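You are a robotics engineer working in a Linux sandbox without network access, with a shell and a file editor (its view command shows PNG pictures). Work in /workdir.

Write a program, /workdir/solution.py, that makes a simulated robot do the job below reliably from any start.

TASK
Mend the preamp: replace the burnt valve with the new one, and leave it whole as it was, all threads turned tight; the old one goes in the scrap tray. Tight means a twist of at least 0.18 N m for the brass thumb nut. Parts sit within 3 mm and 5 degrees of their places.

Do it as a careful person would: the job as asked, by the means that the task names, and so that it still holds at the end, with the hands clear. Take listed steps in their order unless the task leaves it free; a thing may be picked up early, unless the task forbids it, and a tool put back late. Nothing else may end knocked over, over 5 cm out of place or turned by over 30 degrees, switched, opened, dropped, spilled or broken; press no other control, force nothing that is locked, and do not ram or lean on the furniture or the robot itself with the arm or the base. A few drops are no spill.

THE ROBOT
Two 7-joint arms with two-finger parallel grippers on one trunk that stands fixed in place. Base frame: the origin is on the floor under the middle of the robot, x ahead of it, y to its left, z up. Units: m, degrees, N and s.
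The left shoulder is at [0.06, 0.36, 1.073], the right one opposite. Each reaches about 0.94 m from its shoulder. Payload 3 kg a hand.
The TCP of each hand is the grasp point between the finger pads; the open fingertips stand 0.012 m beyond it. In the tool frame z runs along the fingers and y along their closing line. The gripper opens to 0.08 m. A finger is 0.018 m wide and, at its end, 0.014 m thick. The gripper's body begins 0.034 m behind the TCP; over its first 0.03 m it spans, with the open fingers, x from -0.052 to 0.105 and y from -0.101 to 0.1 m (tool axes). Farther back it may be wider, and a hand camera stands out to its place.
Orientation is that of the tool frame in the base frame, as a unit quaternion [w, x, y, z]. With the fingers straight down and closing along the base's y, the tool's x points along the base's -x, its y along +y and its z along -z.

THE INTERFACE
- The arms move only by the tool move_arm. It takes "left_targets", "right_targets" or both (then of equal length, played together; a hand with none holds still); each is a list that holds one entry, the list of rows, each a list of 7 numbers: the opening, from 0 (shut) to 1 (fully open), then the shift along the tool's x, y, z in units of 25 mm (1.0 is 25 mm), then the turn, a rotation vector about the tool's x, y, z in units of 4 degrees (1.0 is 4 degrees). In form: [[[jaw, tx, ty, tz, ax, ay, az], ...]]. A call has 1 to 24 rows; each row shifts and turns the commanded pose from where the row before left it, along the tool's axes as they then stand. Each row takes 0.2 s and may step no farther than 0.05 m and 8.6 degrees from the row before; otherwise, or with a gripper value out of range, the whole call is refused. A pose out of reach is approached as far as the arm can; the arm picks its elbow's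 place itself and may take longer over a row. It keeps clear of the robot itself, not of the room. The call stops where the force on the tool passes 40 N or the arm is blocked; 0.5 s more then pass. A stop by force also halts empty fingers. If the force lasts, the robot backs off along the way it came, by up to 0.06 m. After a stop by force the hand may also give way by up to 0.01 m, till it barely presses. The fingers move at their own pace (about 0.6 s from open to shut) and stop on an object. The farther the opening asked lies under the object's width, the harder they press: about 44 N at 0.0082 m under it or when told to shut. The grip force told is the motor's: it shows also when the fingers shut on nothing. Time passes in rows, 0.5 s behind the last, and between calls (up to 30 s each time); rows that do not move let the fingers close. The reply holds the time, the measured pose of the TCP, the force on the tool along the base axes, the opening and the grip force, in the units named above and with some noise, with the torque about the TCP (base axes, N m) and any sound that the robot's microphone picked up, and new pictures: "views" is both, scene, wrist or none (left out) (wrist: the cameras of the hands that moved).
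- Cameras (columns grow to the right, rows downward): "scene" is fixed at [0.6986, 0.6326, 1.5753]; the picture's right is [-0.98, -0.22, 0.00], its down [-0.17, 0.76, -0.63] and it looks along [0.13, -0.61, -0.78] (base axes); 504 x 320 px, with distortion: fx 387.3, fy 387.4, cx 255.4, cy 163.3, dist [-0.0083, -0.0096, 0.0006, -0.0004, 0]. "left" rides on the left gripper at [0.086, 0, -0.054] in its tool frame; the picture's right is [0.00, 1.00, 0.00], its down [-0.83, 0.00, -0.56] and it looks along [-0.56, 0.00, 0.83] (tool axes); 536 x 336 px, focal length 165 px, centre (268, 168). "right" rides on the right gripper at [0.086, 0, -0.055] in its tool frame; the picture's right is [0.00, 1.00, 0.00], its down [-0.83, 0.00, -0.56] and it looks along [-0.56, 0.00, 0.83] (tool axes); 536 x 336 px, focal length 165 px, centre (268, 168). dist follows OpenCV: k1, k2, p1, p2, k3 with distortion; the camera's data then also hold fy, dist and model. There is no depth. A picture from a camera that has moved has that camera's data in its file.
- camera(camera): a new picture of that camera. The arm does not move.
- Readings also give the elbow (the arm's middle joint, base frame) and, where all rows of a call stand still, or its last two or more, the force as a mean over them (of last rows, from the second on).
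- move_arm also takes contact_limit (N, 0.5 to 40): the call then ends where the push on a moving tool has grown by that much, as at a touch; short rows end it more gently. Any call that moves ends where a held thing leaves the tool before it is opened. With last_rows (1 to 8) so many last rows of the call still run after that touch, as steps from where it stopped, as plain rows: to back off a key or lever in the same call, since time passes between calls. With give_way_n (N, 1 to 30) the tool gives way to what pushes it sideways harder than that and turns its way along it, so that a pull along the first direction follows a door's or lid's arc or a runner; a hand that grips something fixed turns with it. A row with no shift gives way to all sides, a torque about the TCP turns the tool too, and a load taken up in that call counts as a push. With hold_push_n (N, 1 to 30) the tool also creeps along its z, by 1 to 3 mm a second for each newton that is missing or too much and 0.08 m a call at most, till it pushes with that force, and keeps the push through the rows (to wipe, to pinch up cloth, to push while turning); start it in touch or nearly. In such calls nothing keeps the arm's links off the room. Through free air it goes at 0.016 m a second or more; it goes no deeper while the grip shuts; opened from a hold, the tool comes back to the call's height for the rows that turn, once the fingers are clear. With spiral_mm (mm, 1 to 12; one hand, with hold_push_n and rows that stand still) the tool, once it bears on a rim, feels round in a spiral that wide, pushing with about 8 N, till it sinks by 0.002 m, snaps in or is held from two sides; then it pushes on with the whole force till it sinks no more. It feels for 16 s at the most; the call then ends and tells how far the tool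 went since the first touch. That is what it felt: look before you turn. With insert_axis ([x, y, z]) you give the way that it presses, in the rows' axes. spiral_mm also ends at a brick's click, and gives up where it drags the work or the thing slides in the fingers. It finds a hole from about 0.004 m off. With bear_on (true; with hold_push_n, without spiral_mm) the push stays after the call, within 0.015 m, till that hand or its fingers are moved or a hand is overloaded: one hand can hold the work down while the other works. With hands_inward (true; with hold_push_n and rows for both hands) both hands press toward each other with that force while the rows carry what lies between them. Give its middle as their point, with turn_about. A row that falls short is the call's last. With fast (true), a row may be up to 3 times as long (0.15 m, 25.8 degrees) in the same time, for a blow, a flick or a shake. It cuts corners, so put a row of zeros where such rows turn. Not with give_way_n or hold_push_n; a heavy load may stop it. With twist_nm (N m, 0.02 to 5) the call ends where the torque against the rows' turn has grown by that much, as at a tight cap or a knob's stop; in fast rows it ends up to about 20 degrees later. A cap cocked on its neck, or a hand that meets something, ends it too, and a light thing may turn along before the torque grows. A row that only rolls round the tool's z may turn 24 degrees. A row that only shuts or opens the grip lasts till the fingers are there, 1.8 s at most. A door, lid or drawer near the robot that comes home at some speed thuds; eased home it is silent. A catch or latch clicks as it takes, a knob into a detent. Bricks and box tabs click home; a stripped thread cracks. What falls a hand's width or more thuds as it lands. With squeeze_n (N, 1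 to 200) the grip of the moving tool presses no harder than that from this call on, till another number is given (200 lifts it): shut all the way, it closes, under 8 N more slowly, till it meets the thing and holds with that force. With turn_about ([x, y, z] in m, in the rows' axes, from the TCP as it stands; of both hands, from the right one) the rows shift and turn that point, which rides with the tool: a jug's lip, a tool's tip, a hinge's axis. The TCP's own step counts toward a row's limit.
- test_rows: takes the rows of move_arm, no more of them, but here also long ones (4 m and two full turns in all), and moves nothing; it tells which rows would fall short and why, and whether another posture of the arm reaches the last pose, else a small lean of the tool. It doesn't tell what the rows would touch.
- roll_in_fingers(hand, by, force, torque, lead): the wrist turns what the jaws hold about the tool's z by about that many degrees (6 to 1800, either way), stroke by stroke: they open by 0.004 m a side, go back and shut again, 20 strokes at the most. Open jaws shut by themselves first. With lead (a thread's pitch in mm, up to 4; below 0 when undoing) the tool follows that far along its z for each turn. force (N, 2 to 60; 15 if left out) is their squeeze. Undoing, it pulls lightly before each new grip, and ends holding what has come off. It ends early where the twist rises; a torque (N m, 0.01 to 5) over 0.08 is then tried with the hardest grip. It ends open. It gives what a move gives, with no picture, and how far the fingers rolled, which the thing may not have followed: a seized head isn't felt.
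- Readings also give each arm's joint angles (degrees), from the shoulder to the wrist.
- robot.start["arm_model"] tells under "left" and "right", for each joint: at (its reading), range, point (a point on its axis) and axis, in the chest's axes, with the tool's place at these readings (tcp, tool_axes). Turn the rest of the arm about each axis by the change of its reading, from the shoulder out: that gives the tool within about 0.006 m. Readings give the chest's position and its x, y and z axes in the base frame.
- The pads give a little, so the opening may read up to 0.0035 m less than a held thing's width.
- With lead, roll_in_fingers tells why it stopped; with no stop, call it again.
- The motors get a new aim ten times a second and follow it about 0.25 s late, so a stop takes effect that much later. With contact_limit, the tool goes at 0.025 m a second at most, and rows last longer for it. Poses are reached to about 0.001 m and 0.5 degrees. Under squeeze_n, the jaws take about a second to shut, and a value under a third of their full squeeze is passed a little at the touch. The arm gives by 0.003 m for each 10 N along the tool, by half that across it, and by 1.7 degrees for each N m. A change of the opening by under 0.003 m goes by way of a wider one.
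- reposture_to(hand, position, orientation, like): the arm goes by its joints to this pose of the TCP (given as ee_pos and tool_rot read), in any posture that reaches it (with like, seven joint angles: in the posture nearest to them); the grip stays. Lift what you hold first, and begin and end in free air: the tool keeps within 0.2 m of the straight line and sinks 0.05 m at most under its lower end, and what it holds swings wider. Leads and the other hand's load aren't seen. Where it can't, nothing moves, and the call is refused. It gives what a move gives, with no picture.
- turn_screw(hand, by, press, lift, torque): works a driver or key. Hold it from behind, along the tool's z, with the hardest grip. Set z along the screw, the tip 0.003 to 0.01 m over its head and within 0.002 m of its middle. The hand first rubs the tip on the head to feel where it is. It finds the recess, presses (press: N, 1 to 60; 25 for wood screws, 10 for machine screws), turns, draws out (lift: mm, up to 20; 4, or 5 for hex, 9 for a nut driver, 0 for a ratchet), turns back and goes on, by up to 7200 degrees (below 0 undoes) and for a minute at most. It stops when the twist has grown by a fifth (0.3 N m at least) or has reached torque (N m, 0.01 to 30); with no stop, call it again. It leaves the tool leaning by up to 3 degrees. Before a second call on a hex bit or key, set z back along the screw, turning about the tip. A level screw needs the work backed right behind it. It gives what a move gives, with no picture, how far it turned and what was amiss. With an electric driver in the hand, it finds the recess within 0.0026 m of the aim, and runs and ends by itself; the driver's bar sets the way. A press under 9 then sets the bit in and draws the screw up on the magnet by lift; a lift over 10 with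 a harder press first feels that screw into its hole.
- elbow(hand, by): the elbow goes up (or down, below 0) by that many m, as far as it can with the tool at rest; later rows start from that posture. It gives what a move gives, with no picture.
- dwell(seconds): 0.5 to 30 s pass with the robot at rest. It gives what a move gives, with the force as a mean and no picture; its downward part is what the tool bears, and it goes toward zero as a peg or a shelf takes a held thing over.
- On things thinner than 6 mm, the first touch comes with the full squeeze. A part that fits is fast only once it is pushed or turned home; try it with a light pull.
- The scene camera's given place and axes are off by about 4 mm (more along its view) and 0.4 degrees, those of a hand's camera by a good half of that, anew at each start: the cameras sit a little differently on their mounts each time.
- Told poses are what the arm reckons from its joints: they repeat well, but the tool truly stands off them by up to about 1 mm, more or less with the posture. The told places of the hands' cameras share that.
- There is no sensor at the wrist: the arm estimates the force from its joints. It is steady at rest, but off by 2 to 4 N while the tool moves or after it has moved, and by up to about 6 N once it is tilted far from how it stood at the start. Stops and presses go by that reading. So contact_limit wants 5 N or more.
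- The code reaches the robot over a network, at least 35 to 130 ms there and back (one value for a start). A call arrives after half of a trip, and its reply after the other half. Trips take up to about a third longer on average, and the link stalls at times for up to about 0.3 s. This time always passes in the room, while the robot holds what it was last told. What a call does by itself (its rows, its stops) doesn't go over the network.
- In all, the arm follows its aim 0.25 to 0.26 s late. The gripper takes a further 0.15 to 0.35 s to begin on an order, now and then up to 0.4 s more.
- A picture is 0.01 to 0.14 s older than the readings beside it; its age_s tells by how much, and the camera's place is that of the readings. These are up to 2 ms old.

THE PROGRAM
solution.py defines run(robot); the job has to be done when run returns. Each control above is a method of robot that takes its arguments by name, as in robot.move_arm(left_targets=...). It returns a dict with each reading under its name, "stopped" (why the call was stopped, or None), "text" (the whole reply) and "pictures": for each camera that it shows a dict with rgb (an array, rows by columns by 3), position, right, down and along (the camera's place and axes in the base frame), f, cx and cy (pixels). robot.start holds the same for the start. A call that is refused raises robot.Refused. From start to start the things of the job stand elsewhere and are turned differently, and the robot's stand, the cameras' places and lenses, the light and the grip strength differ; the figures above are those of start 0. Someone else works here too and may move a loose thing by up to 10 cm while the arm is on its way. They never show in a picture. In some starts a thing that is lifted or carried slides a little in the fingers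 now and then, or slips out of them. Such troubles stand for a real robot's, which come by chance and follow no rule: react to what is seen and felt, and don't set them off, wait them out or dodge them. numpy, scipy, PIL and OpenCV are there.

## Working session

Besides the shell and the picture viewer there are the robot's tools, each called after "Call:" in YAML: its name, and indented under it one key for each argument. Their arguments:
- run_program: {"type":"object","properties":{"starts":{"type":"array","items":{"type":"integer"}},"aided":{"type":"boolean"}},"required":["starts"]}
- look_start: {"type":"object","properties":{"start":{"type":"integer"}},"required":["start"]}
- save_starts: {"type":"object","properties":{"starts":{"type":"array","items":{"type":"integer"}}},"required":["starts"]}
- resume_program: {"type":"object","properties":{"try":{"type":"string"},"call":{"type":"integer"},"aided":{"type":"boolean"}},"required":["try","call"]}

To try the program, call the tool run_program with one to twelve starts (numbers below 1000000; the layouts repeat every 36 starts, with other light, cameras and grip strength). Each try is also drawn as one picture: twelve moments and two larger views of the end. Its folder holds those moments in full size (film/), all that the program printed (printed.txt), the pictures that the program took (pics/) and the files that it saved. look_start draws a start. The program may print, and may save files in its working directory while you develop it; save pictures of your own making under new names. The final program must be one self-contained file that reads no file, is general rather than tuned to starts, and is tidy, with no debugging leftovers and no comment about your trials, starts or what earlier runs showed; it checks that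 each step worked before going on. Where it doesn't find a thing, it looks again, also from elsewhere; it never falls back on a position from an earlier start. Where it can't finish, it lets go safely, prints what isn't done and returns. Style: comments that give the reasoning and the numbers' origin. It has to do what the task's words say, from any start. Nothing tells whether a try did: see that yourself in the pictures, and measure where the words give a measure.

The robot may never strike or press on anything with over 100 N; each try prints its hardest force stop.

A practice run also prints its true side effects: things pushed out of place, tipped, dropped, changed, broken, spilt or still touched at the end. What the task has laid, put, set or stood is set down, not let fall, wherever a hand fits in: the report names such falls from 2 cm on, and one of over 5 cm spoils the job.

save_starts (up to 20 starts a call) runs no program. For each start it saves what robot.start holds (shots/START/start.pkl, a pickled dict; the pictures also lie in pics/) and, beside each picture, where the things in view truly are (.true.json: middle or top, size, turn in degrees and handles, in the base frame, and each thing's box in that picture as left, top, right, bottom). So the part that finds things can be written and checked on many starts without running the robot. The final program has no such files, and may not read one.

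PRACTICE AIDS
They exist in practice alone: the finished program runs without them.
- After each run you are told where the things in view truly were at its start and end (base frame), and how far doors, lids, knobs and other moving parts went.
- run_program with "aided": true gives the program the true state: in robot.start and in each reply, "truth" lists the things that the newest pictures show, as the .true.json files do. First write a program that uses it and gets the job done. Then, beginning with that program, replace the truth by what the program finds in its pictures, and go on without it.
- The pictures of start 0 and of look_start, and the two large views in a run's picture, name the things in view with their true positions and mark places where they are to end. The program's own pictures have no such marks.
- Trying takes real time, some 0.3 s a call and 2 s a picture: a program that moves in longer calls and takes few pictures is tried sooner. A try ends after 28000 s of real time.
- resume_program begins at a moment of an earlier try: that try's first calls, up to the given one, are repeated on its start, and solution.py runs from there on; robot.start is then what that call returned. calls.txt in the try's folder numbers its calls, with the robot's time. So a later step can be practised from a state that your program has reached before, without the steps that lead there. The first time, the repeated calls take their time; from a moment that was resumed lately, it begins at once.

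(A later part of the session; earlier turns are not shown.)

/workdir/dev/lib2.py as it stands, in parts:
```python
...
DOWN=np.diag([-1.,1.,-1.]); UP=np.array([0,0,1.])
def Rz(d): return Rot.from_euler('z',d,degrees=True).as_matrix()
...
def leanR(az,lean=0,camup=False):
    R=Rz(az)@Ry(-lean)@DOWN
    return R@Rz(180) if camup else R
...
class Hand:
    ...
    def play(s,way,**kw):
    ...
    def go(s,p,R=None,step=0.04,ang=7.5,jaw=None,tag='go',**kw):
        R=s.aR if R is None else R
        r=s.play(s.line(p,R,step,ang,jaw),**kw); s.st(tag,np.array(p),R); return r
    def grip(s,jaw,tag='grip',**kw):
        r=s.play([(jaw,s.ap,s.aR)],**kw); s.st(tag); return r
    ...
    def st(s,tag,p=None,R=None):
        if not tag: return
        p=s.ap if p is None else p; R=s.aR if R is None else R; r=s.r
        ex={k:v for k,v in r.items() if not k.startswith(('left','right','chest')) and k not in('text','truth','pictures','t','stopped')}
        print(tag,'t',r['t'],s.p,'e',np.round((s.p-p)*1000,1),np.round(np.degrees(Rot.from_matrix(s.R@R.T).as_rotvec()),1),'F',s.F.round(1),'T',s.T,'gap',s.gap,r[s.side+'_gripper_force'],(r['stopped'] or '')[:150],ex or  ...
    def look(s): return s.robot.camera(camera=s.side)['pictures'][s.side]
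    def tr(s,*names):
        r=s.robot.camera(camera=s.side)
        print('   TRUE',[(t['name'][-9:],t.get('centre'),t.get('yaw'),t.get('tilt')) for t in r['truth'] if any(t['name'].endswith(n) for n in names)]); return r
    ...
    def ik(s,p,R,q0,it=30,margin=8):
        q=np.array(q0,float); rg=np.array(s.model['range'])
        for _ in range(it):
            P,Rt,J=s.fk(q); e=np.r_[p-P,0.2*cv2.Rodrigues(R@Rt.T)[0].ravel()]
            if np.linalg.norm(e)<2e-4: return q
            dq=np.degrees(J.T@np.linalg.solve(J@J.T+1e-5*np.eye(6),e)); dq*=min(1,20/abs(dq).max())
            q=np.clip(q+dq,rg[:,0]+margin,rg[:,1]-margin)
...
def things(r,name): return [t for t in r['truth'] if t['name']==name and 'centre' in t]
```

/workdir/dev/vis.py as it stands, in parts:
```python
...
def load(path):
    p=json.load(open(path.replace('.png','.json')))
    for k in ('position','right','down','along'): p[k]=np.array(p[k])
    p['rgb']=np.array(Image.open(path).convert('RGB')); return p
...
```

Call:
run_program:
  starts: [0,9,3,6]
  aided: true

```text
start 0: the program crashed; ended at 256 s after 80 calls; force stops 0; side effects: cage nut is still touched; picture: runs/008_start0/film.png
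truly, at the start (base frame, m): preamp middle [0.81, 0.107, 0.777], turned -98.0 degrees; valve cage middle [0.78, 0.131, 0.811], turned -98.0 degrees; new valve middle [0.815, 0.333, 0.75], turned -100.0 degrees; valve shield can middle [0.78, 0.131, 0.807], turned -98.0 degrees; brass thumb nut middle [0.789, 0.197, 0.787], turned -98.0 degrees; brass thumb nut middle [0.77, 0.066, 0.787], turned -98.0 degrees; scrap tray top [0.801, -0.172, 0.724], turned -99.0 degrees; spare valve tray middle [0.815, 0.333, 0.729], turned -100.0 degrees; preamp gain knob middle [0.73, 0.126, 0.747], turned to 47.0 degrees (shut 0.0, open 300.0)
truly, at the end (base frame, m): preamp middle [0.809, 0.105, 0.777], turned -98.0 degrees; valve cage middle [0.778, 0.129, 0.811], turned -98.0 degrees; new valve middle [0.815, 0.333, 0.75], turned -100.0 degrees; valve shield can middle [0.778, 0.129, 0.807], turned -98.0 degrees; brass thumb nut middle [0.787, 0.195, 0.787], turned -97.0 degrees; brass thumb nut middle [0.77, 0.064, 0.79], turned -93.0 degrees; scrap tray top [0.801, -0.172, 0.724], turned -99.0 degrees; preamp bass knob middle [0.723, 0.079, 0.747], turned to 65.0 degrees (shut 0.0, open 300.0); preamp level knob middle [0.717, 0.034, 0.747], turned to 83.0 degrees (shut 0.0, open 300.0); preamp gain knob middle [0.729, 0.123, 0.747], turned to 47.0 degrees (shut 0.0, open 300.0); scrap tray middle [0.801, -0.172, 0.734], turned -99.0 degrees; spare valve tray middle [0.815, 0.333, 0.729], turned -100.0 degrees; preamp leaflet middle [1.153, 0.093, 0.853], turned -95.0 degrees; white patch plug middle [1.116, -0.184, 0.732], turned -90.0 degrees
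truly, parts that move: preamp gain knob turns from 0 (shut) to 300 (open) degrees: 47 at the start, 47 to 47 on the way, 47 at the end; preamp bass knob turns from 0 (shut) to 300 (open) degrees: 65 at the start, 65 to 65 on the way, 65 at the end; preamp level knob turns from 0 (shut) to 300 (open) degrees: 83 at the start, 83 to 83 on the way, 83 at the end
7]
stroke 10 308.0 t 61.8 [0.7611 0.0593 0.7977] e [-4.1 -3.1 -0.2] [0.  0.1 0.2] F [ -6.6 -10.6   0.7] T [-0.22 -0.13  0.05] gap 0.0236 12.3  
   q [ 23.9  69.2  -3.5  61.5 -89.3 -13.2 -97.7]
   TRUE [('preamp', [0.81, 0.107, 0.777], -98.0, 0), ('thumb nut', [0.789, 0.197, 0.787], -98.0, 0), ('thumb nut', [0.77, 0.066, 0.788], -168.0, 0)]
stroke 20 588.0 t 104.8 [0.7654 0.0622 0.799 ] e [ 0.2 -0.2  0.4] [ 0.1 -0.2  0.2] F [ 1.4 -5.9 -0.2] T [-0.17 -0.37  0.02] gap 0.0252 20.1  
   q [  16.1   69.7   10.2   62.8  -92.1   -7.  -106.5]
   TRUE [('preamp', [0.81, 0.106, 0.777], -98.0, 0), ('thumb nut', [0.789, 0.196, 0.787], -98.0, 0), ('thumb nut', [0.77, 0.066, 0.789], 123.0, 0)]
stroke 30 868.0 t 149.4 [0.7629 0.0591 0.7982] e [-2.3 -3.3 -1.2] [ 0.2  0.1 -0.1] F [ -2.6 -11.7   4.1] T [-0.23 -0.05 -0.04] gap 0.025 21.4  
   q [ 32.   73.9 -20.2  50.7 -98.  -20.6 -72.6]
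   TRUE [('preamp', [0.81, 0.105, 0.777], -98.0, 0), ('thumb nut', [0.788, 0.195, 0.787], -98.0, 0), ('thumb nut', [0.77, 0.064, 0.789], 76.0, 0)]
stroke 40 1148.0 t 193.7 [0.7639 0.0607 0.7994] e [-1.3 -1.7 -0.8] [-0.1 -0.1  0.1] F [ -1.8 -11.6   0.8] T [-0.28 -0.25 -0.01] gap 0.0238 13.2  
   q [  20.9   68.8    1.7   63.3  -85.7  -10.9 -105.9]
   TRUE [('preamp', [0.809, 0.105, 0.777], -98.0, 0), ('thumb nut', [0.787, 0.195, 0.787], -98.0, 0), ('thumb nut', [0.769, 0.064, 0.79], -120.0, 0)]
stroke 50 1428.0 t 240.5 [0.7606 0.0597 0.7994] e [-4.6 -2.7 -1.6] [0.2 0.3 0.2] F [  0.2 -13.1   1.6] T [-0.36 -0.08 -0.01] gap 0.0238 11.8  
   q [ 31.   72.9 -17.6  51.9 -99.4 -19.8 -73.8]
   TRUE [('preamp', [0.808, 0.106, 0.777], -98.0, 0), ('thumb nut', [0.787, 0.196, 0.787], -98.0, 0), ('thumb nut', [0.768, 0.065, 0.79], -76.0, 0)]
Traceback (most recent call last):
  File "solution.py", line 110, in run
    H.play(stroke(tot)); tot+=a1-a0; k+=1
    ~~~~~~^^^^^^^^^^^^^
  File "solution.py", line 26, in play
    r=s.take(s.robot.move_arm(**{s.side+'_targets':[rows]},**kw))
             ~~~~~~~~~~~~~~~~^^^^^^^^^^^^^^^^^^^^^^^^^^^^^^^^^^^
Refused: row 1 steps farther than a row can; nothing moved

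start 9: the program ran to its end; ended at 448 s after 219 calls; force stops 0; side effects: cage nut is still touched; picture: runs/008_start9/film.png
truly, at the start (base frame, m): preamp middle [0.805, 0.113, 0.777], turned -91.0 degrees; valve cage middle [0.771, 0.134, 0.811], turned -91.0 degrees; new valve middle [0.806, 0.337, 0.75], turned -94.0 degrees; valve shield can middle [0.771, 0.134, 0.807], turned -91.0 degrees; brass thumb nut middle [0.772, 0.2, 0.787], turned -91.0 degrees; brass thumb nut middle [0.77, 0.068, 0.787], turned -91.0 degrees; scrap tray top [0.801, -0.116, 0.724], turned -68.0 degrees; preamp level knob middle [0.722, 0.032, 0.747], turned to 83.0 degrees (shut 0.0, open 300.0); preamp bass knob middle [0.722, 0.077, 0.747], turned to 65.0 degrees (shut 0.0, open 300.0); scrap tray middle [0.801, -0.116, 0.734], turned -68.0 degrees
truly, at the end (base frame, m): preamp middle [0.805, 0.113, 0.777], turned -91.0 degrees; valve cage middle [0.771, 0.134, 0.811], turned -91.0 degrees; new valve middle [0.806, 0.337, 0.75], turned -94.0 degrees; valve shield can middle [0.771, 0.134, 0.807], turned -91.0 degrees; brass thumb nut middle [0.772, 0.2, 0.793], turned 110.0 degrees; brass thumb nut middle [0.771, 0.068, 0.787], turned -91.0 degrees; scrap tray top [0.801, -0.116, 0.724], turned -68.0 degrees; preamp gain knob middle [0.723, 0.122, 0.747], turned to 47.0 degrees (shut 0.0, open 300.0); preamp bass knob middle [0.722, 0.077, 0.747], turned to 65.0 degrees (shut 0.0, open 300.0); spare valve tray middle [0.806, 0.337, 0.729], turned -94.0 degrees; preamp level knob middle [0.722, 0.032, 0.747], turned to 83.0 degrees (shut 0.0, open 300.0); scrap tray middle [0.801, -0.116, 0.734], turned -68.0 degrees; preamp leaflet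 middle [1.194, 0.073, 0.853], turned -92.0 degrees
truly, parts that move: preamp level knob turns from 0 (shut) to 300 (open) degrees: 83 at the start, 83 to 83 on the way, 83 at the end; preamp bass knob turns from 0 (shut) to 300 (open) degrees: 65 at the start, 65 to 65 on the way, 65 at the end; preamp gain knob turns from 0 (shut) to 300 (open) degrees: 47 at the start, 47 to 47 on the way, 47 at the end
0 [-0.06 -1.69  0.07] t 375.9 [0.772  0.1998 0.8061] e [ 0.  -0.2  0.6] [-0.2 -0.  -0.1] F [-0.1 -0.2  0.6] T [ 0.42 -0.14 -0.08] gap 0.0237 15.2  
   TRUE [('thumb nut', [0.772, 0.2, 0.795], 93.0, 0), ('thumb nut', [0.77, 0.068, 0.787], -91.0, 0)]
pull 2862.0 F0 [1.06 0.06 0.59] t 384.8 [0.772  0.1998 0.8059] e [ 0.  -0.2  0.4] [-0.1  0.1 -0. ] F [-0.7 -0.3  0.1] T [ 0.09 -0.27  0.11] gap 0.0237 16.4  
   TRUE [('thumb nut', [0.772, 0.2, 0.795], 137.0, 0), ('thumb nut', [0.77, 0.068, 0.787], -91.0, 0)]
pull 2916.0 F0 [-0.69 -0.73 -0.77] t 393.4 [0.7721 0.1997 0.806 ] e [ 0.1 -0.3  0.5] [-0.1  0.1 -0.1] F [ 0.8 -0.7 -1.2] T [ 0.28 -0.12  0.17] gap 0.0237 16.3  
   TRUE [('thumb nut', [0.772, 0.2, 0.795], -178.0, 0), ('thumb nut', [0.77, 0.068, 0.787], -91.0, 0)]
pull 2970.0 F0 [-2.62  0.8  -1.88] t 402.2 [0.7721 0.1998 0.8062] e [ 0.1 -0.2  0.7] [-0.   0.2 -0.1] F [-1.8  1.8 -2.4] T [ 0.18 -0.25  0.02] gap 0.0238 12.1  
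   TRUE [('thumb nut', [0.772, 0.199, 0.796], -132.0, 0), ('thumb nut', [0.77, 0.068, 0.787], -91.0, 0)]
pull 3024.0 F0 [-0.43 -1.4   0.44] t 411.3 [0.772  0.1999 0.8057] e [ 0.  -0.1  0.2] [ 0.  0. -0.] F [-0.1  0.1 -0.3] T [ 0.08 -0.11  0.  ] gap 0.0237 16.1  
   TRUE [('thumb nut', [0.772, 0.199, 0.795], -88.0, 0), ('thumb nut', [0.77, 0.068, 0.787], -91.0, 0)]
pull 3078.0 F0 [-1.55 -1.22 -0.85] t 420.3 [0.7719 0.2    0.806 ] e [-0.1  0.   0.5] [-0.1 -0.1 -0. ] F [-2.  -1.7  0.3] T [ 0.37 -0.45  0.  ] gap 0.0237 16.0  
   TRUE [('thumb nut', [0.772, 0.2, 0.795], -43.0, 0), ('thumb nut', [0.77, 0.068, 0.787], -91.0, 0)]
pull 3132.0 F0 [ 0.43  0.24 -0.29] t 429.3 [0.7723 0.1994 0.8061] e [ 0.3 -0.6  0.6] [-0.3 -0.1 -0. ] F [ 0.3  0.2 -0.3] T [ 0.31 -0.23 -0.06] gap 0.0238 12.4  
   TRUE [('thumb nut', [0.772, 0.2, 0.795], 4.0, 0), ('thumb nut', [0.77, 0.068, 0.787], -91.0, 0)]
pull 3186.0 F0 [-0.78  0.06 -1.57] t 438.2 [0.7723 0.1995 0.806 ] e [ 0.3 -0.5  0.5] [-0.3 -0.1  0.1] F [-0.2  1.  -0.4] T [-0.1  -0.13 -0.07] gap 0.0247 20.0  
   TRUE [('thumb nut', [0.772, 0.2, 0.795], 58.0, 0), ('thumb nut', [0.77, 0.068, 0.787], -91.0, 0)]
pull 3240.0 F0 [-2.6   0.11 -0.42] t 447.2 [0.7722 0.1998 0.8062] e [ 0.2 -0.2  0.7] [ 0.   0.  -0.3] F [-0.8 -0.6 -2.2] T [ 0.2  -0.08 -0.02] gap 0.0252 19.7  
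   TRUE [('thumb nut', [0.773, 0.199, 0.795], 111.0, 0), ('thumb nut', [0.77, 0.068, 0.787], -91.0, 0)]
   TRUE [('preamp', [0.805, 0.113, 0.777], -91.0, 0), ('thumb nut', [0.772, 0.2, 0.793], 110.0, 1), ('thumb nut', [0.771, 0.068, 0.787], -91.0, 0)]

start 3: the program ran to its end; ended at 62 s after 29 calls; force stops 0; side effects: cage nut is still touched; picture: runs/008_start3/film.png
truly, at the start (base frame, m): preamp middle [0.791, 0.095, 0.777], turned -111.0 degrees; valve cage middle [0.767, 0.126, 0.811], turned -111.0 degrees; new valve middle [0.805, 0.347, 0.75], turned -104.0 degrees; valve shield can middle [0.767, 0.126, 0.807], turned -111.0 degrees; brass thumb nut middle [0.79, 0.188, 0.787], turned -111.0 degrees; brass thumb nut middle [0.743, 0.065, 0.787], turned -111.0 degrees; scrap tray top [0.822, -0.145, 0.724], turned -91.0 degrees; scrap tray middle [0.822, -0.145, 0.734], turned -91.0 degrees; preamp level knob middle [0.685, 0.048, 0.747], turned to 83.0 degrees (shut 0.0, open 300.0)
truly, at the end (base frame, m): preamp middle [0.791, 0.095, 0.777], turned -111.0 degrees; valve cage middle [0.767, 0.126, 0.811], turned -111.0 degrees; new valve middle [0.805, 0.347, 0.75], turned -104.0 degrees; valve shield can middle [0.767, 0.126, 0.807], turned -111.0 degrees; brass thumb nut middle [0.79, 0.188, 0.787], turned -111.0 degrees; brass thumb nut middle [0.743, 0.064, 0.788], turned -178.0 degrees; scrap tray top [0.822, -0.145, 0.724], turned -91.0 degrees; preamp bass knob middle [0.701, 0.089, 0.747], turned to 65.0 degrees (shut 0.0, open 300.0); preamp level knob middle [0.685, 0.047, 0.747], turned to 83.0 degrees (shut 0.0, open 300.0); preamp gain knob middle [0.717, 0.131, 0.747], turned to 47.0 degrees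 (shut 0.0, open 300.0); scrap tray middle [0.822, -0.145, 0.734], turned -91.0 degrees; spare valve tray middle [0.805, 0.347, 0.729], turned -104.0 degrees; preamp leaflet middle [1.16, 0.107, 0.853], turned -82.0 degrees
truly, parts that move: preamp level knob turns from 0 (shut) to 300 (open) degrees: 83 at the start, 83 to 83 on the way, 83 at the end; preamp bass knob turns from 0 (shut) to 300 (open) degrees: 65 at the start, 65 to 65 on the way, 65 at the end; preamp gain knob turns from 0 (shut) to 300 (open) degrees: 47 at the start, 47 to 47 on the way, 47 at the end
 0.0344 0.0  
[ 58.9  67.3 -41.2  82.9 -42.9  -7.4 -90.8]
dwell t 10.4 [0.7372 0.0642 0.7972] e [0.1 0.2 0.2] [-0.   0.3  0. ] F [ 1.  -2.8  0.6] T [0.02 0.12 0.27] gap 0.0344 0.1  
go t 11.6 [0.7371 0.0653 0.7969] e [ 0.1 -0.1 -0.1] [ 0.  -0.1  0.1] F [ 2.5 -3.7  0.3] T [0.17 0.16 0.24] gap 0.0344 0.1  
[ 61.6  66.6 -39.8  82.  -37.8   7.5 -85.9]
dwell t 12.8 [0.737  0.0656 0.7969] e [-0.   0.2 -0.1] [-0.  -0.2  0.2] F [ 2.3 -4.1  0.7] T [0.18 0.14 0.26] gap 0.0344 0.0  
grip t 14.0 [0.7371 0.0644 0.7969] e [ 0.1 -1.  -0.1] [-0.1 -0.2  0.2] F [ 2.  -4.8  0.9] T [0.09 0.21 0.18] gap 0.0236 37.7  
dwell t 15.2 [0.737  0.0644 0.7969] e [-0.  -1.  -0.1] [-0.1 -0.2  0.2] F [ 1.8 -5.1  0.8] T [0.08 0.23 0.18] gap 0.0239 38.2  
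turn t 16.0 [0.7366 0.0637 0.797 ] e [-0.4 -1.   0. ] [-0.1 -0.2 -0. ] F [-1.4 -5.6  0.3] T [0.22 0.04 0.26] gap 0.0232 37.4  
turn t 16.8 [0.737  0.0627 0.7969] e [-0.1 -1.3 -0.1] [-0.2  0.1 -0.2] F [-2.5 -5.1  0.1] T [ 0.16 -0.02  0.2 ] gap 0.0232 38.3  
turn t 17.8 [0.7372 0.0618 0.7972] e [-0.1 -1.4  0.2] [-0.2  0.1 -0.1] F [ 1.4 -4.3  0.8] T [ 0.17 -0.04  0.25] gap 0.0232 37.8  
turn t 18.6 [0.7372 0.0612 0.797 ] e [-0.3 -1.4  0. ] [-0.1  0.1 -0.1] F [ 0.1 -4.3 -0.6] T [ 0.16 -0.02  0.15] gap 0.0232 37.9  
[ 53.9  69.2 -41.2  79.8 -49.5 -20.3 -95.2]
   TRUE [('preamp', [0.791, 0.095, 0.777], -111.0, 0), ('thumb nut', [0.79, 0.188, 0.787], -111.0, 0), ('thumb nut', [0.743, 0.065, 0.787], -87.0, 0)]
stroke 1 56.0 t 23.1 [0.7374 0.0613 0.7975] e [-0.1 -1.3  0.3] [ 0.2 -0.3  0.1] F [ 2.  -6.2 -0.4] T [ 0.08 -0.15  0.1 ] gap 0.0248 18.2  
   q [ 55.2  70.5 -43.7  79.3 -49.7 -21.6 -92.7]
stroke 2 84.0 t 27.9 [0.7371 0.0611 0.7975] e [-0.4 -1.5  0.3] [-0.1  0.1 -0.1] F [ 0.9 -5.6 -0.6] T [ 0.03 -0.08  0.19] gap 0.0251 21.8  
   q [ 54.5  69.7 -42.6  79.2 -51.3 -20.7 -92.2]
stroke 3 112.0 t 31.8 [0.7369 0.0611 0.7972] e [-0.6 -1.5 -0.1] [-0.   0.2  0.1] F [-0.2 -5.4  1.2] T [ 0.   -0.13  0.05] gap 0.0236 14.5  
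   q [ 54.5  70.  -43.   78.8 -52.2 -21.  -91. ]
stroke 10 308.0 t 62.0 [0.7336 0.0594 0.7977] e [-3.9 -3.2 -0.2] [ 0.   0.2 -0.2] F [-5.1 -9.8  2.1] T [0.12 0.04 0.2 ] gap 0.0236 14.2  
   q [ 59.5  76.  -54.9  75.1 -59.5 -26.1 -72.2]
   TRUE [('preamp', [0.791, 0.095, 0.777], -111.0, 0), ('thumb nut', [0.79, 0.188, 0.787], -111.0, 0), ('thumb nut', [0.743, 0.064, 0.788], -178.0, 0)]
   TRUE [('preamp', [0.791, 0.095, 0.777], -111.0, 0), ('thumb nut', [0.79, 0.188, 0.787], -111.0, 0), ('thumb nut', [0.743, 0.064, 0.788], -178.0, 0)]

start 6: the program ran to its end; ended at 57 s after 29 calls; force stops 0; side effects: cage nut is still touched; picture: runs/008_start6/film.png
truly, at the start (base frame, m): preamp middle [0.807, 0.086, 0.777], turned -77.0 degrees; valve cage middle [0.77, 0.098, 0.811], turned -77.0 degrees; new valve middle [0.822, 0.365, 0.75], turned -59.0 degrees; valve shield can middle [0.77, 0.098, 0.807], turned -77.0 degrees; brass thumb nut middle [0.755, 0.162, 0.787], turned -77.0 degrees; brass thumb nut middle [0.784, 0.033, 0.787], turned -77.0 degrees; scrap tray top [0.824, -0.15, 0.724], turned -68.0 degrees; preamp level knob middle [0.745, -0.013, 0.747], turned to 83.0 degrees (shut 0.0, open 300.0); scrap tray middle [0.824, -0.15, 0.734], turned -68.0 degrees; preamp bass knob middle [0.735, 0.031, 0.747], turned to 65.0 degrees (shut 0.0, open 300.0); preamp gain knob middle [0.725, 0.075, 0.747], turned to 47.0 degrees (shut 0.0, open 300.0)
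truly, at the end (base frame, m): preamp middle [0.807, 0.086, 0.777], turned -77.0 degrees; valve cage middle [0.77, 0.098, 0.811], turned -77.0 degrees; new valve middle [0.822, 0.365, 0.75], turned -59.0 degrees; valve shield can middle [0.77, 0.098, 0.807], turned -77.0 degrees; brass thumb nut middle [0.755, 0.162, 0.787], turned -77.0 degrees; brass thumb nut middle [0.784, 0.033, 0.788], turned -162.0 degrees; scrap tray top [0.824, -0.15, 0.724], turned -68.0 degrees; preamp bass knob middle [0.735, 0.031, 0.747], turned to 65.0 degrees (shut 0.0, open 300.0); preamp level knob middle [0.745, -0.013, 0.747], turned to 83.0 degrees (shut 0.0, open 300.0); preamp gain knob middle [0.725, 0.075, 0.747], turned to 47.0 degrees (shut 0.0, open 300.0); scrap tray middle [0.824, -0.15, 0.734], turned -68.0 degrees; spare valve tray middle [0.822, 0.365, 0.729], turned -59.0 degrees; preamp leaflet middle [1.18, 0.085, 0.853], turned -96.0 degrees
truly, parts that move: preamp level knob turns from 0 (shut) to 300 (open) degrees: 83 at the start, 83 to 83 on the way, 83 at the end; preamp bass knob turns from 0 (shut) to 300 (open) degrees: 65 at the start, 65 to 65 on the way, 65 at the end; preamp gain knob turns from 0 (shut) to 300 (open) degrees: 47 at the start, 47 to 47 on the way, 47 at the end
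 1.8] T [-0.35  0.21 -0.14] gap 0.0344 0.1  
[ 37.2  62.9  -8.1  69.7 103.8  13.   74.8]
dwell t 10.0 [0.7798 0.0287 0.7974] e [ 0.1 -0.1  0.4] [ 0.3 -0.1 -0.2] F [0.2 0.7 1.3] T [-0.31  0.08 -0.2 ] gap 0.0344 0.0  
go t 11.3 [0.7791 0.0302 0.7974] e [0.3 0.2 0.4] [ 0.1 -0.3  0.1] F [-0.7  1.4 -0.3] T [-0.29 -0.1  -0.26] gap 0.0344 0.0  
[ 40.   66.9  -7.6  63.2 108.6  -0.9  81.1]
dwell t 12.4 [0.7788 0.0301 0.7975] e [-0.   0.1  0.5] [ 0.1 -0.3  0.1] F [ 0.2  1.2 -0.4] T [-0.25 -0.02 -0.23] gap 0.0344 0.0  
grip t 13.6 [0.7789 0.0299 0.7975] e [ 0.1 -0.1  0.5] [ 0.1 -0.3  0.2] F [0.8 1.  0.2] T [-0.31  0.03 -0.2 ] gap 0.0237 36.2  
dwell t 14.7 [0.7788 0.0299 0.7975] e [-0.  -0.1  0.5] [ 0.1 -0.2  0.2] F [0.2 0.5 0. ] T [-0.28  0.   -0.25] gap 0.0237 35.6  
turn t 15.5 [0.7792 0.0292 0.7974] e [-0.  -0.2  0.4] [ 0.1 -0.4 -0.2] F [-0.2  0.5  1.4] T [-0.43  0.17 -0.25] gap 0.0233 36.5  
turn t 16.3 [0.7795 0.0285 0.7975] e [-0.2 -0.3  0.5] [ 0.1 -0.3  0. ] F [-1.1  1.1  0. ] T [-0.34  0.03 -0.19] gap 0.0233 36.1  
turn t 17.1 [0.7801 0.0279 0.7975] e [-0.1 -0.4  0.5] [ 0.1 -0.3 -0.2] F [-0.7  0.7 -0.1] T [-0.38  0.21 -0.22] gap 0.0233 35.9  
turn t 17.9 [0.7809 0.0277 0.7974] e [ 0.1 -0.2  0.4] [ 0.1 -0.2  0.2] F [-1.1  1.2  1. ] T [-0.27  0.11 -0.23] gap 0.0233 36.0  
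[ 35.   61.8 -10.1  71.8  95.6  27.1  72.1]
   TRUE [('preamp', [0.807, 0.086, 0.777], -77.0, 0), ('thumb nut', [0.755, 0.162, 0.787], -77.0, 0), ('thumb nut', [0.784, 0.033, 0.787], -52.0, 0)]
stroke 1 56.0 t 21.9 [0.7808 0.0277 0.7971] e [-0.  -0.2 -0.1] [ 0.1 -0.   0.2] F [-0.5  2.1  2.3] T [-0.47  0.2  -0.17] gap 0.025 16.9  
   q [34.1 61.7 -8.8 71.7 94.3 26.6 72.4]
stroke 2 84.0 t 25.7 [0.781  0.0279 0.797 ] e [ 0.2 -0.  -0.2] [-0.3 -0.   0.4] F [3.6 3.2 0.4] T [-0.35  0.21 -0.2 ] gap 0.0237 12.7  
   q [34.1 61.7 -8.7 71.6 93.5 26.5 72.9]
stroke 3 112.0 t 30.0 [0.7801 0.0267 0.7971] e [-0.7 -1.2 -0.2] [ 0.1 -0.2 -0.2] F [2.4 0.7 0.3] T [-0.17  0.05 -0.09] gap 0.025 17.4  
   q [32.8 61.4 -6.6 72.  93.6 25.1 71.6]
stroke 10 308.0 t 57.1 [0.7795 0.026  0.797 ] e [-1.3 -1.9 -0.9] [-0.1  0.  -0.1] F [3.4 3.5 0.7] T [-0.24  0.16 -0.29] gap 0.025 18.0  
   q [31.3 61.  -4.3 72.3 91.5 24.1 71.9]
   TRUE [('preamp', [0.807, 0.086, 0.777], -77.0, 0), ('thumb nut', [0.755, 0.162, 0.787], -77.0, 0), ('thumb nut', [0.784, 0.033, 0.788], -162.0, 0)]
   TRUE [('preamp', [0.807, 0.086, 0.777], -77.0, 0), ('thumb nut', [0.755, 0.162, 0.787], -77.0, 0), ('thumb nut', [0.784, 0.033, 0.788], -162.0, 0)]
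```

```bash
cd /workdir; grep -A1 -E "^pull" runs/008_start9/printed.txt | grep -v '^--' | head -24 | cut -c1-170; grep -E "^stroke" runs/008_start9/printed.txt | cut -c1-120
```

```text
pull 1782.0 F0 [-4.75 -1.24  0.34] t 198.1 [0.7715 0.1995 0.8036] e [-0.5 -0.5 -1.9] [-0.1 -0.1 -0.2] F [-2.3 -2.3 -6.2] T [ 0.26 -0.29  0.2 ] gap 0.0237 16.3  
   TRUE [('thumb nut', [0.772, 0.2, 0.791], -42.0, 0), ('thumb nut', [0.77, 0.068, 0.787], -91.0, 0)]
pull 1836.0 F0 [-5.63  1.34  1.25] t 207.6 [0.7715 0.1997 0.804 ] e [-0.5 -0.3 -1.5] [0.1 0.1 0.1] F [-3.8  0.1 -2.6] T [ 0.32 -0.31  0.08] gap 0.0238 13.2  
   TRUE [('thumb nut', [0.772, 0.2, 0.791], 3.0, 0), ('thumb nut', [0.77, 0.068, 0.787], -91.0, 0)]
pull 1890.0 F0 [-5.64  1.35  0.25] t 216.8 [0.7713 0.2    0.8043] e [-0.7  0.  -1.2] [0.2 0.3 0.1] F [-3.   0.5 -3.3] T [ 0.29 -0.12  0.07] gap 0.0237 16.6  
   TRUE [('thumb nut', [0.772, 0.2, 0.791], 48.0, 0), ('thumb nut', [0.77, 0.068, 0.787], -91.0, 0)]
pull 1944.0 F0 [-6.5  -0.06 -0.69] t 226.2 [0.7714 0.1999 0.8043] e [-0.6 -0.1 -1.2] [ 0.   0.3 -0. ] F [-4.1 -0.8 -3.7] T [ 0.27 -0.29  0.08] gap 0.0237 16.0  
   TRUE [('thumb nut', [0.772, 0.2, 0.791], 93.0, 0), ('thumb nut', [0.77, 0.068, 0.787], -91.0, 0)]
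pull 1998.0 F0 [-5.52 -0.79  1.  ] t 235.8 [0.7713 0.2001 0.8041] e [-0.7  0.1 -1.4] [ 0.1  0.4 -0. ] F [-3.6 -1.  -2.6] T [ 0.5  -0.24  0.06] gap 0.0237 16.9  
   TRUE [('thumb nut', [0.772, 0.2, 0.792], 138.0, 0), ('thumb nut', [0.77, 0.068, 0.787], -91.0, 0)]
pull 2052.0 F0 [-5.82  0.53  0.91] t 245.2 [0.7714 0.1999 0.8038] e [-0.6 -0.1 -1.7] [-0.1  0.3  0.1] F [-2.9 -0.1 -5. ] T [ 0.22 -0.06 -0.01] gap 0.0237 16.4  
   TRUE [('thumb nut', [0.772, 0.2, 0.792], -177.0, 0), ('thumb nut', [0.77, 0.068, 0.787], -91.0, 0)]
pull 2106.0 F0 [-6.58  0.99  0.81] t 254.9 [0.7715 0.1998 0.8041] e [-0.5 -0.2 -1.4] [0.1 0.4 0.2] F [-4.4  0.6 -2.5] T [ 0.1  -0.36  0.2 ] gap 0.0237 16.0  
   TRUE [('thumb nut', [0.772, 0.2, 0.792], -131.0, 0), ('thumb nut', [0.77, 0.068, 0.787], -91.0, 0)]
pull 2160.0 F0 [-5.35  0.43 -0.15] t 264.5 [0.7715 0.1998 0.8044] e [-0.5 -0.2 -1.1] [-0.1  0.2  0.2] F [-3.2  0.3 -3.2] T [ 0.22 -0.14 -0.06] gap 0.0237 15.6  
   TRUE [('thumb nut', [0.772, 0.2, 0.792], -87.0, 0), ('thumb nut', [0.77, 0.068, 0.787], -91.0, 0)]
pull 2214.0 F0 [-3.69 -0.74 -0.91] t 273.8 [0.7721 0.1993 0.8039] e [ 0.1 -0.7 -1.6] [-0.1  0.1 -0.2] F [-2.  -1.9 -7.5] T [ 0.11 -0.44  0.14] gap 0.0237 15.9  
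   TRUE [('thumb nut', [0.772, 0.2, 0.792], -41.0, 0), ('thumb nut', [0.77, 0.068, 0.787], -91.0, 0)]
pull 2268.0 F0 [-5.74 -0.42 -0.53] t 283.0 [0.7711 0.2005 0.8038] e [-0.9  0.5 -1.7] [ 0.1  0.4 -0.1] F [-2.1 -1.1 -5.6] T [ 0.3  -0.23 -0.08] gap 0.0237 15.7  
   TRUE [('thumb nut', [0.772, 0.2, 0.792], 3.0, 0), ('thumb nut', [0.77, 0.068, 0.787], -91.0, 0)]
pull 2322.0 F0 [-7.69  0.37  0.12] t 292.4 [0.7712 0.2002 0.8037] e [-0.8  0.2 -1.8] [0.  0.3 0.1] F [-4.6 -0.5 -5.3] T [ 0.21 -0.45  0.09] gap 0.0237 16.0  
   TRUE [('thumb nut', [0.772, 0.2, 0.792], 49.0, 0), ('thumb nut', [0.77, 0.068, 0.787], -91.0, 0)]
pull 2376.0 F0 [-5.82  0.17 -0.68] t 301.9 [0.7714 0.2001 0.8036] e [-0.6  0.1 -1.9] [0.1 0.4 0.1] F [-3.9 -0.  -4.6] T [ 0.26 -0.31  0.1 ] gap 0.0238 12.4  
   TRUE [('thumb nut', [0.772, 0.2, 0.792], 94.0, 0), ('thumb nut', [0.77, 0.068, 0.787], -91.0, 0)]
stroke 1 108.0 t 20.0 [0.7713 0.2    0.8039] e [-0.7  0.   0.9] [-0.1  0.1 -0.2] F [-6.2  1.9 -0.2] T [ 0.24 -0.06 -0.03
stroke 2 162.0 t 25.8 [0.7714 0.1997 0.8043] e [-0.6 -0.3  1.3] [0.1 0.2 0.1] F [-5.9  1.3  0.5] T [ 0.03 -0.22 -0.04] g
stroke 3 216.0 t 31.7 [0.7715 0.1997 0.8039] e [-0.5 -0.3  0.9] [-0.2  0.1  0.2] F [-5.8  1.6 -0.2] T [ 0.38 -0.32  0.09
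stroke 10 594.0 t 70.7 [0.7713 0.2    0.8036] e [-0.7  0.   0.6] [-0.1  0.1 -0. ] F [-6.6  1.1  1.6] T [ 0.17 -0.34  0.1
stroke 20 1134.0 t 127.6 [0.7714 0.1999 0.8039] e [-0.6 -0.1  0.9] [0.1 0.2 0.2] F [-4.5  1.3  0.4] T [ 0.46 -0.19  0.1 
stroke 30 1674.0 t 183.9 [0.7714 0.2    0.8038] e [-0.6  0.   0.8] [0.  0.  0.1] F [-5.5 -0.4  0.2] T [ 0.4  -0.25  0.03
stroke 40 2214.0 t 270.9 [0.7721 0.1993 0.8038] e [ 0.1 -0.7  0.8] [-0.1  0.1 -0.1] F [-3.6 -0.5 -0.8] T [ 0.12 -0.47  0
stroke 50 2754.0 t 364.0 [0.772  0.1997 0.804 ] e [ 0.  -0.3  1. ] [-0.1  0.1  0.1] F [ 0.5 -0.5  0.4] T [ 0.05 -0.19  0
```

```bash
cd /workdir/dev; cat > g4.py <<'E'
from geo import *; from kin import *
import json
from scipy.optimize import minimize
def layout(s):
    T={}
    for c in ['scene','left','right']:
        for t in json.load(open(f'/workdir/shots/{s}/pics/000_{c}.true.json'))['things']:
            T.setdefault(t['name'],t) if 'centre' in t else None
            if 'top' in t: T['scrap']=t
    return T
if __name__=='__main__':
  for s in range(36):
    T=layout(s); c=np.array(T['valve cage']['centre']); yaw=T['preamp']['yaw']; dl=yaw+90
    n=c+0.066*np.array([np.cos(np.radians(yaw)),np.sin(np.radians(yaw)),0]); n[2]=0.803
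    rl=np.hypot(n[0]-.06,n[1]-.36); rr=np.hypot(n[0]-.06,n[1]+.36)
    out=[]
    for j3 in (-40,0,40):
        q,e,sv=ik('left',n,Rz(-20)@DOWN,[20-j3*.7,65,j3,55,0,55,0])
        out.append(f'j3 {q[2]:4.0f} j4 {q[3]:3.0f} dmax {116-q[6]-20-90-dl:4.0f} dmin- {-206-q[6]-20+270-dl:4.0f} {"" if e<1e-4 else "X"}')
    print(s,n[:2].round(3),dl,round(rl,3),round(rr,3),' | '.join(out), T['scrap']['top'][:2])
E
python3 g4.py
```

```text
0 [0.771 0.066] -8.0 0.769 0.829 j3  -21 j4  62 dmax   20 dmin-   58  | j3    0 j4  63 dmax   11 dmin-   49  | j3   20 j4  62 dmax    3 dmin-   41  [0.801, -0.172]
1 [0.753 0.062] 8.0 0.755 0.811 j3  -21 j4  69 dmax    5 dmin-   43  | j3    0 j4  70 dmax   -5 dmin-   33  | j3   20 j4  69 dmax  -15 dmin-   23  [0.795, -0.172]
2 [0.783 0.042] 7.0 0.79 0.828 j3  -20 j4  50 dmax    2 dmin-   40  | j3    0 j4  50 dmax   -5 dmin-   33  | j3   20 j4  50 dmax  -12 dmin-   26  [0.79, -0.161]
3 [0.743 0.064] -21.0 0.745 0.804 j3  -21 j4  73 dmax   34 dmin-   72  | j3    0 j4  74 dmax   24 dmin-   62  | j3   21 j4  73 dmax   13 dmin-   51  [0.822, -0.145]
4 [0.765 0.051] -7.0 0.77 0.816 j3  -21 j4  62 dmax   18 dmin-   56  | j3    0 j4  63 dmax    9 dmin-   47  | j3   20 j4  62 dmax    1 dmin-   39  [0.801, -0.165]
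5 [0.776 0.058] 6.0 0.777 0.829 j3  -20 j4  58 dmax    5 dmin-   43  | j3    0 j4  59 dmax   -3 dmin-   35  | j3   20 j4  58 dmax  -11 dmin-   27  [0.793, -0.151]
6 [0.785 0.034] 13.0 0.795 0.825 j3  -20 j4  45 dmax   -5 dmin-   33  | j3    0 j4  46 dmax  -11 dmin-   27  | j3   20 j4  45 dmax  -18 dmin-   20  [0.824, -0.15]
7 [0.774 0.042] 14.0 0.782 0.819 j3  -20 j4  55 dmax   -4 dmin-   34  | j3    0 j4  56 dmax  -12 dmin-   26  | j3   20 j4  55 dmax  -20 dmin-   18  [0.824, -0.187]
8 [0.747 0.067] -14.0 0.747 0.809 j3  -21 j4  72 dmax   27 dmin-   65  | j3    0 j4  73 dmax   17 dmin-   55  | j3   21 j4  72 dmax    7 dmin-   45  [0.816, -0.13]
9 [0.77  0.068] -1.0 0.768 0.829 j3  -21 j4  63 dmax   14 dmin-   52  | j3    0 j4  64 dmax    5 dmin-   43  | j3   20 j4  63 dmax   -4 dmin-   34  [0.801, -0.116]
10 [0.751 0.062] -9.0 0.752 0.809 j3  -21 j4  70 dmax   22 dmin-   60  | j3    0 j4  71 dmax   12 dmin-   50  | j3   20 j4  70 dmax    2 dmin-   40  [0.8, -0.17]
11 [0.774 0.064] 0.0 0.773 0.83 j3  -20 j4  60 dmax   12 dmin-   50  | j3    0 j4  61 dmax    3 dmin-   41  | j3   20 j4  60 dmax   -5 dmin-   33  [0.802, -0.119]
12 [0.746 0.064] -16.0 0.747 0.806 j3  -21 j4  72 dmax   29 dmin-   67  | j3    0 j4  73 dmax   19 dmin-   57  | j3   21 j4  72 dmax    8 dmin-   46  [0.818, -0.16]
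13 [0.773 0.037] 10.0 0.783 0.816 j3  -20 j4  54 dmax   -1 dmin-   37  | j3    0 j4  55 dmax   -8 dmin-   30  | j3   20 j4  54 dmax  -16 dmin-   22  [0.809, -0.176]
14 [0.794 0.048] 20.0 0.797 0.839 j3  -20 j4  43 dmax  -11 dmin-   27  | j3    0 j4  43 dmax  -17 dmin-   21  | j3   20 j4  43 dmax  -23 dmin-   15  [0.8, -0.131]
15 [0.768 0.04 ] -8.0 0.777 0.813 j3  -20 j4  58 dmax   18 dmin-   56  | j3    0 j4  59 dmax   10 dmin-   48  | j3   20 j4  58 dmax    1 dmin-   39  [0.8, -0.148]
16 [0.754 0.062] -4.0 0.756 0.813 j3  -21 j4  69 dmax   17 dmin-   55  | j3    0 j4  69 dmax    7 dmin-   45  | j3   20 j4  69 dmax   -3 dmin-   35  [0.816, -0.122]
17 [0.754 0.053] -11.0 0.759 0.808 j3  -21 j4  67 dmax   23 dmin-   61  | j3    0 j4  68 dmax   13 dmin-   51  | j3   20 j4  67 dmax    4 dmin-   42  [0.806, -0.148]
18 [0.751 0.06 ] -4.0 0.754 0.809 j3  -21 j4  70 dmax   17 dmin-   55  | j3    0 j4  70 dmax    6 dmin-   44  | j3   20 j4  70 dmax   -3 dmin-   35  [0.827, -0.161]
19 [0.781 0.046] 7.0 0.786 0.828 j3  -20 j4  52 dmax    3 dmin-   41  | j3    0 j4  53 dmax   -5 dmin-   33  | j3   20 j4  52 dmax  -12 dmin-   26  [0.825, -0.185]
20 [0.787 0.038] 13.0 0.795 0.829 j3  -20 j4  45 dmax   -5 dmin-   33  | j3    0 j4  45 dmax  -11 dmin-   27  | j3   20 j4  45 dmax  -17 dmin-   21  [0.795, -0.18]
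21 [0.756 0.065] -8.0 0.756 0.815 j3  -21 j4  69 dmax   21 dmin-   59  | j3    0 j4  69 dmax   11 dmin-   49  | j3   20 j4  69 dmax    1 dmin-   39  [0.825, -0.168]
22 [0.766 0.067] -21.0 0.765 0.826 j3  -21 j4  65 dmax   34 dmin-   72  | j3    0 j4  65 dmax   24 dmin-   62  | j3   20 j4  65 dmax   15 dmin-   53  [0.818, -0.168]
23 [0.776 0.051] -2.0 0.78 0.825 j3  -20 j4  57 dmax   13 dmin-   51  | j3    0 j4  57 dmax    5 dmin-   43  | j3   20 j4  57 dmax   -3 dmin-   35  [0.805, -0.15]
24 [0.753 0.069] -11.0 0.752 0.815 j3  -21 j4  70 dmax   24 dmin-   62  | j3    0 j4  71 dmax   14 dmin-   52  | j3   21 j4  70 dmax    4 dmin-   42  [0.821, -0.177]
25 [0.776 0.059] 13.0 0.777 0.829 j3  -20 j4  58 dmax   -1 dmin-   37  | j3    0 j4  59 dmax  -10 dmin-   28  | j3   20 j4  58 dmax  -18 dmin-   20  [0.799, -0.178]
26 [0.746 0.039] -2.0 0.757 0.793 j3  -21 j4  68 dmax   13 dmin-   51  | j3    0 j4  69 dmax    3 dmin-   41  | j3   20 j4  68 dmax   -7 dmin-   31  [0.795, -0.188]
27 [0.759 0.029] 7.0 0.773 0.8 j3  -21 j4  60 dmax    2 dmin-   40  | j3    0 j4  61 dmax   -6 dmin-   32  | j3   20 j4  60 dmax  -15 dmin-   23  [0.817, -0.143]
28 [0.745 0.057] -12.0 0.749 0.802 j3  -21 j4  72 dmax   24 dmin-   62  | j3    0 j4  72 dmax   14 dmin-   52  | j3   20 j4  72 dmax    4 dmin-   42  [0.799, -0.158]
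29 [0.755 0.054] -15.0 0.759 0.809 j3  -21 j4  67 dmax   27 dmin-   65  | j3    0 j4  68 dmax   17 dmin-   55  | j3   20 j4  67 dmax    8 dmin-   46  [0.809, -0.154]
30 [0.768 0.05 ] 4.0 0.772 0.818 j3  -21 j4  61 dmax    7 dmin-   45  | j3    0 j4  61 dmax   -2 dmin-   36  | j3   20 j4  61 dmax  -10 dmin-   28  [0.797, -0.176]
31 [0.75  0.045] -3.0 0.758 0.8 j3  -21 j4  68 dmax   14 dmin-   52  | j3    0 j4  68 dmax    4 dmin-   42  | j3   20 j4  68 dmax   -5 dmin-   33  [0.797, -0.148]
32 [0.754 0.07 ] -20.0 0.753 0.817 j3  -21 j4  70 dmax   33 dmin-   71  | j3    0 j4  71 dmax   23 dmin-   61  | j3   21 j4  70 dmax   13 dmin-   51  [0.814, -0.17]
33 [0.763 0.033] 16.0 0.776 0.805 j3  -21 j4  59 dmax   -7 dmin-   31  | j3    0 j4  59 dmax  -15 dmin-   23  | j3   20 j4  59 dmax  -23 dmin-   15  [0.803, -0.145]
34 [0.747 0.058] -4.0 0.751 0.805 j3  -21 j4  71 dmax   16 dmin-   54  | j3    0 j4  71 dmax    6 dmin-   44  | j3   20 j4  71 dmax   -4 dmin-   34  [0.825, -0.123]
35 [0.752 0.052] -15.0 0.757 0.805 j3  -21 j4  68 dmax   27 dmin-   65  | j3    0 j4  69 dmax   17 dmin-   55  | j3   20 j4  68 dmax    7 dmin-   45  [0.827, -0.153]
```

```bash
cd /workdir; cat > dev/e7.py <<'E'
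def nutyaw(H,n):
    r=H.robot.camera(camera='left'); t=min(things(r,'brass thumb nut'),key=lambda t:np.linalg.norm(np.array(t['centre'])[:2]-n[:2])); return t['yaw'],t['centre']
def run(robot):
    H=Hand(robot,'left')
    nuts=sorted([np.array(t['centre']) for t in things(robot.start,'brass thumb nut')],key=lambda c:-c[1])
    yaw=things(robot.start,'preamp')[0]['yaw']
    for k,n in enumerate(nuts):
        c=np.array([n[0],n[1],0.803]); mid=yaw+180*k
        a0,a1=mid-30,mid+30
        H.go(c+0.08*UP,leanR(0),jaw=0.034); H.go(c+0.08*UP,leanR(a0),ang=8); 
        if k:
            print(H.q); 
            q=H.q[6]; a1=min(a1,a0+119-q+10); print('window',a1-a0)
            H.go(c+0.08*UP,leanR(a1),ang=8); print(H.q); H.go(c+0.08*UP,leanR(a0),ang=8); print(H.q)
        H.go(c+0.02*UP); H.go(c,step=0.006); H.look()
        for a in (a1,a0,a1,a0):
            H.go(c,leanR(a),tag=''); p0=H.p.copy(); H.grip(0.022); d=H.p-p0; d[2]=0
            y=H.aR[:,1]; c=c+y*((H.p-H.ap)@y); H.grip(0.033,tag='')
        print('centre',c,H.q)
        H.go(c,leanR(a0),tag=''); H.grip(0); H.go(c,leanR(a1),ang=4); print(H.q)
        tot=a1-a0; y0,_=nutyaw(H,n); print(y0-yaw)
        def stroke(ang,h1,h2,op,cl):
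            m=int(np.ceil((a1-a0)/ang)); A=np.linspace(a0,a1,m+1)
            return [(op,c,leanR(a1))]+[(op,c,leanR(a)) for a in A[-2::-1]]+[(cl,c,leanR(a0))]*(1+h2)+[(cl,c,leanR(a)) for a in A[1:]]+[(cl,c,leanR(a1))]*h1
        if k==0:
          for v in ((21,0,0,.033,.021),(21,1,0,.033,.021),(21,0,1,.033,.021),(21,1,1,.033,.021),(21,1,0,.030,.021),(21,0,0,.030,0),(21,1,0,.030,0),(21,2,0,.030,0.018)):
            t0=H.r['t']; H.play(stroke(*v)+stroke(*v)); y1,_=nutyaw(H,n); d=(y1-y0)%360; y0=y1; tot+=d
            H.st(f'{v} got {d} in {H.r["t"]-t0:.1f}')
        v=(21,1,0,.031,.02); i=0
        while tot<360*6.3:
            t0=H.r['t']; H.play(stroke(*v)+stroke(*v)); i+=1
            e=H.p-H.ap; e[2]=0; c=c+0.3*e
            if i%2==0:
                y1,cc=nutyaw(H,n); d=(y1-y0)%360; y0=y1; tot+=d
                H.st(f'{i} tot {tot} got {d} in {H.r["t"]-t0:.1f} {cc}')
                if i%6==0: print(H.q)
                if d<20: return
        H.go(c+0.003*UP); H.go(c+0.08*UP); H.tr('nut','preamp')
        spot=np.array([0.66,0.27+0.13*k,0.7385])
        H.go(spot+0.145*UP,leanR(0),ang=8); H.go(spot+0.01*UP); H.go(spot-0.003*UP,step=0.002,contact_limit=5); H.grip(0.04); H.go(spot+0.145*UP); H.tr('nut')
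E
cat dev/lib2.py dev/e7.py > solution.py
```

```text
(no output)
```

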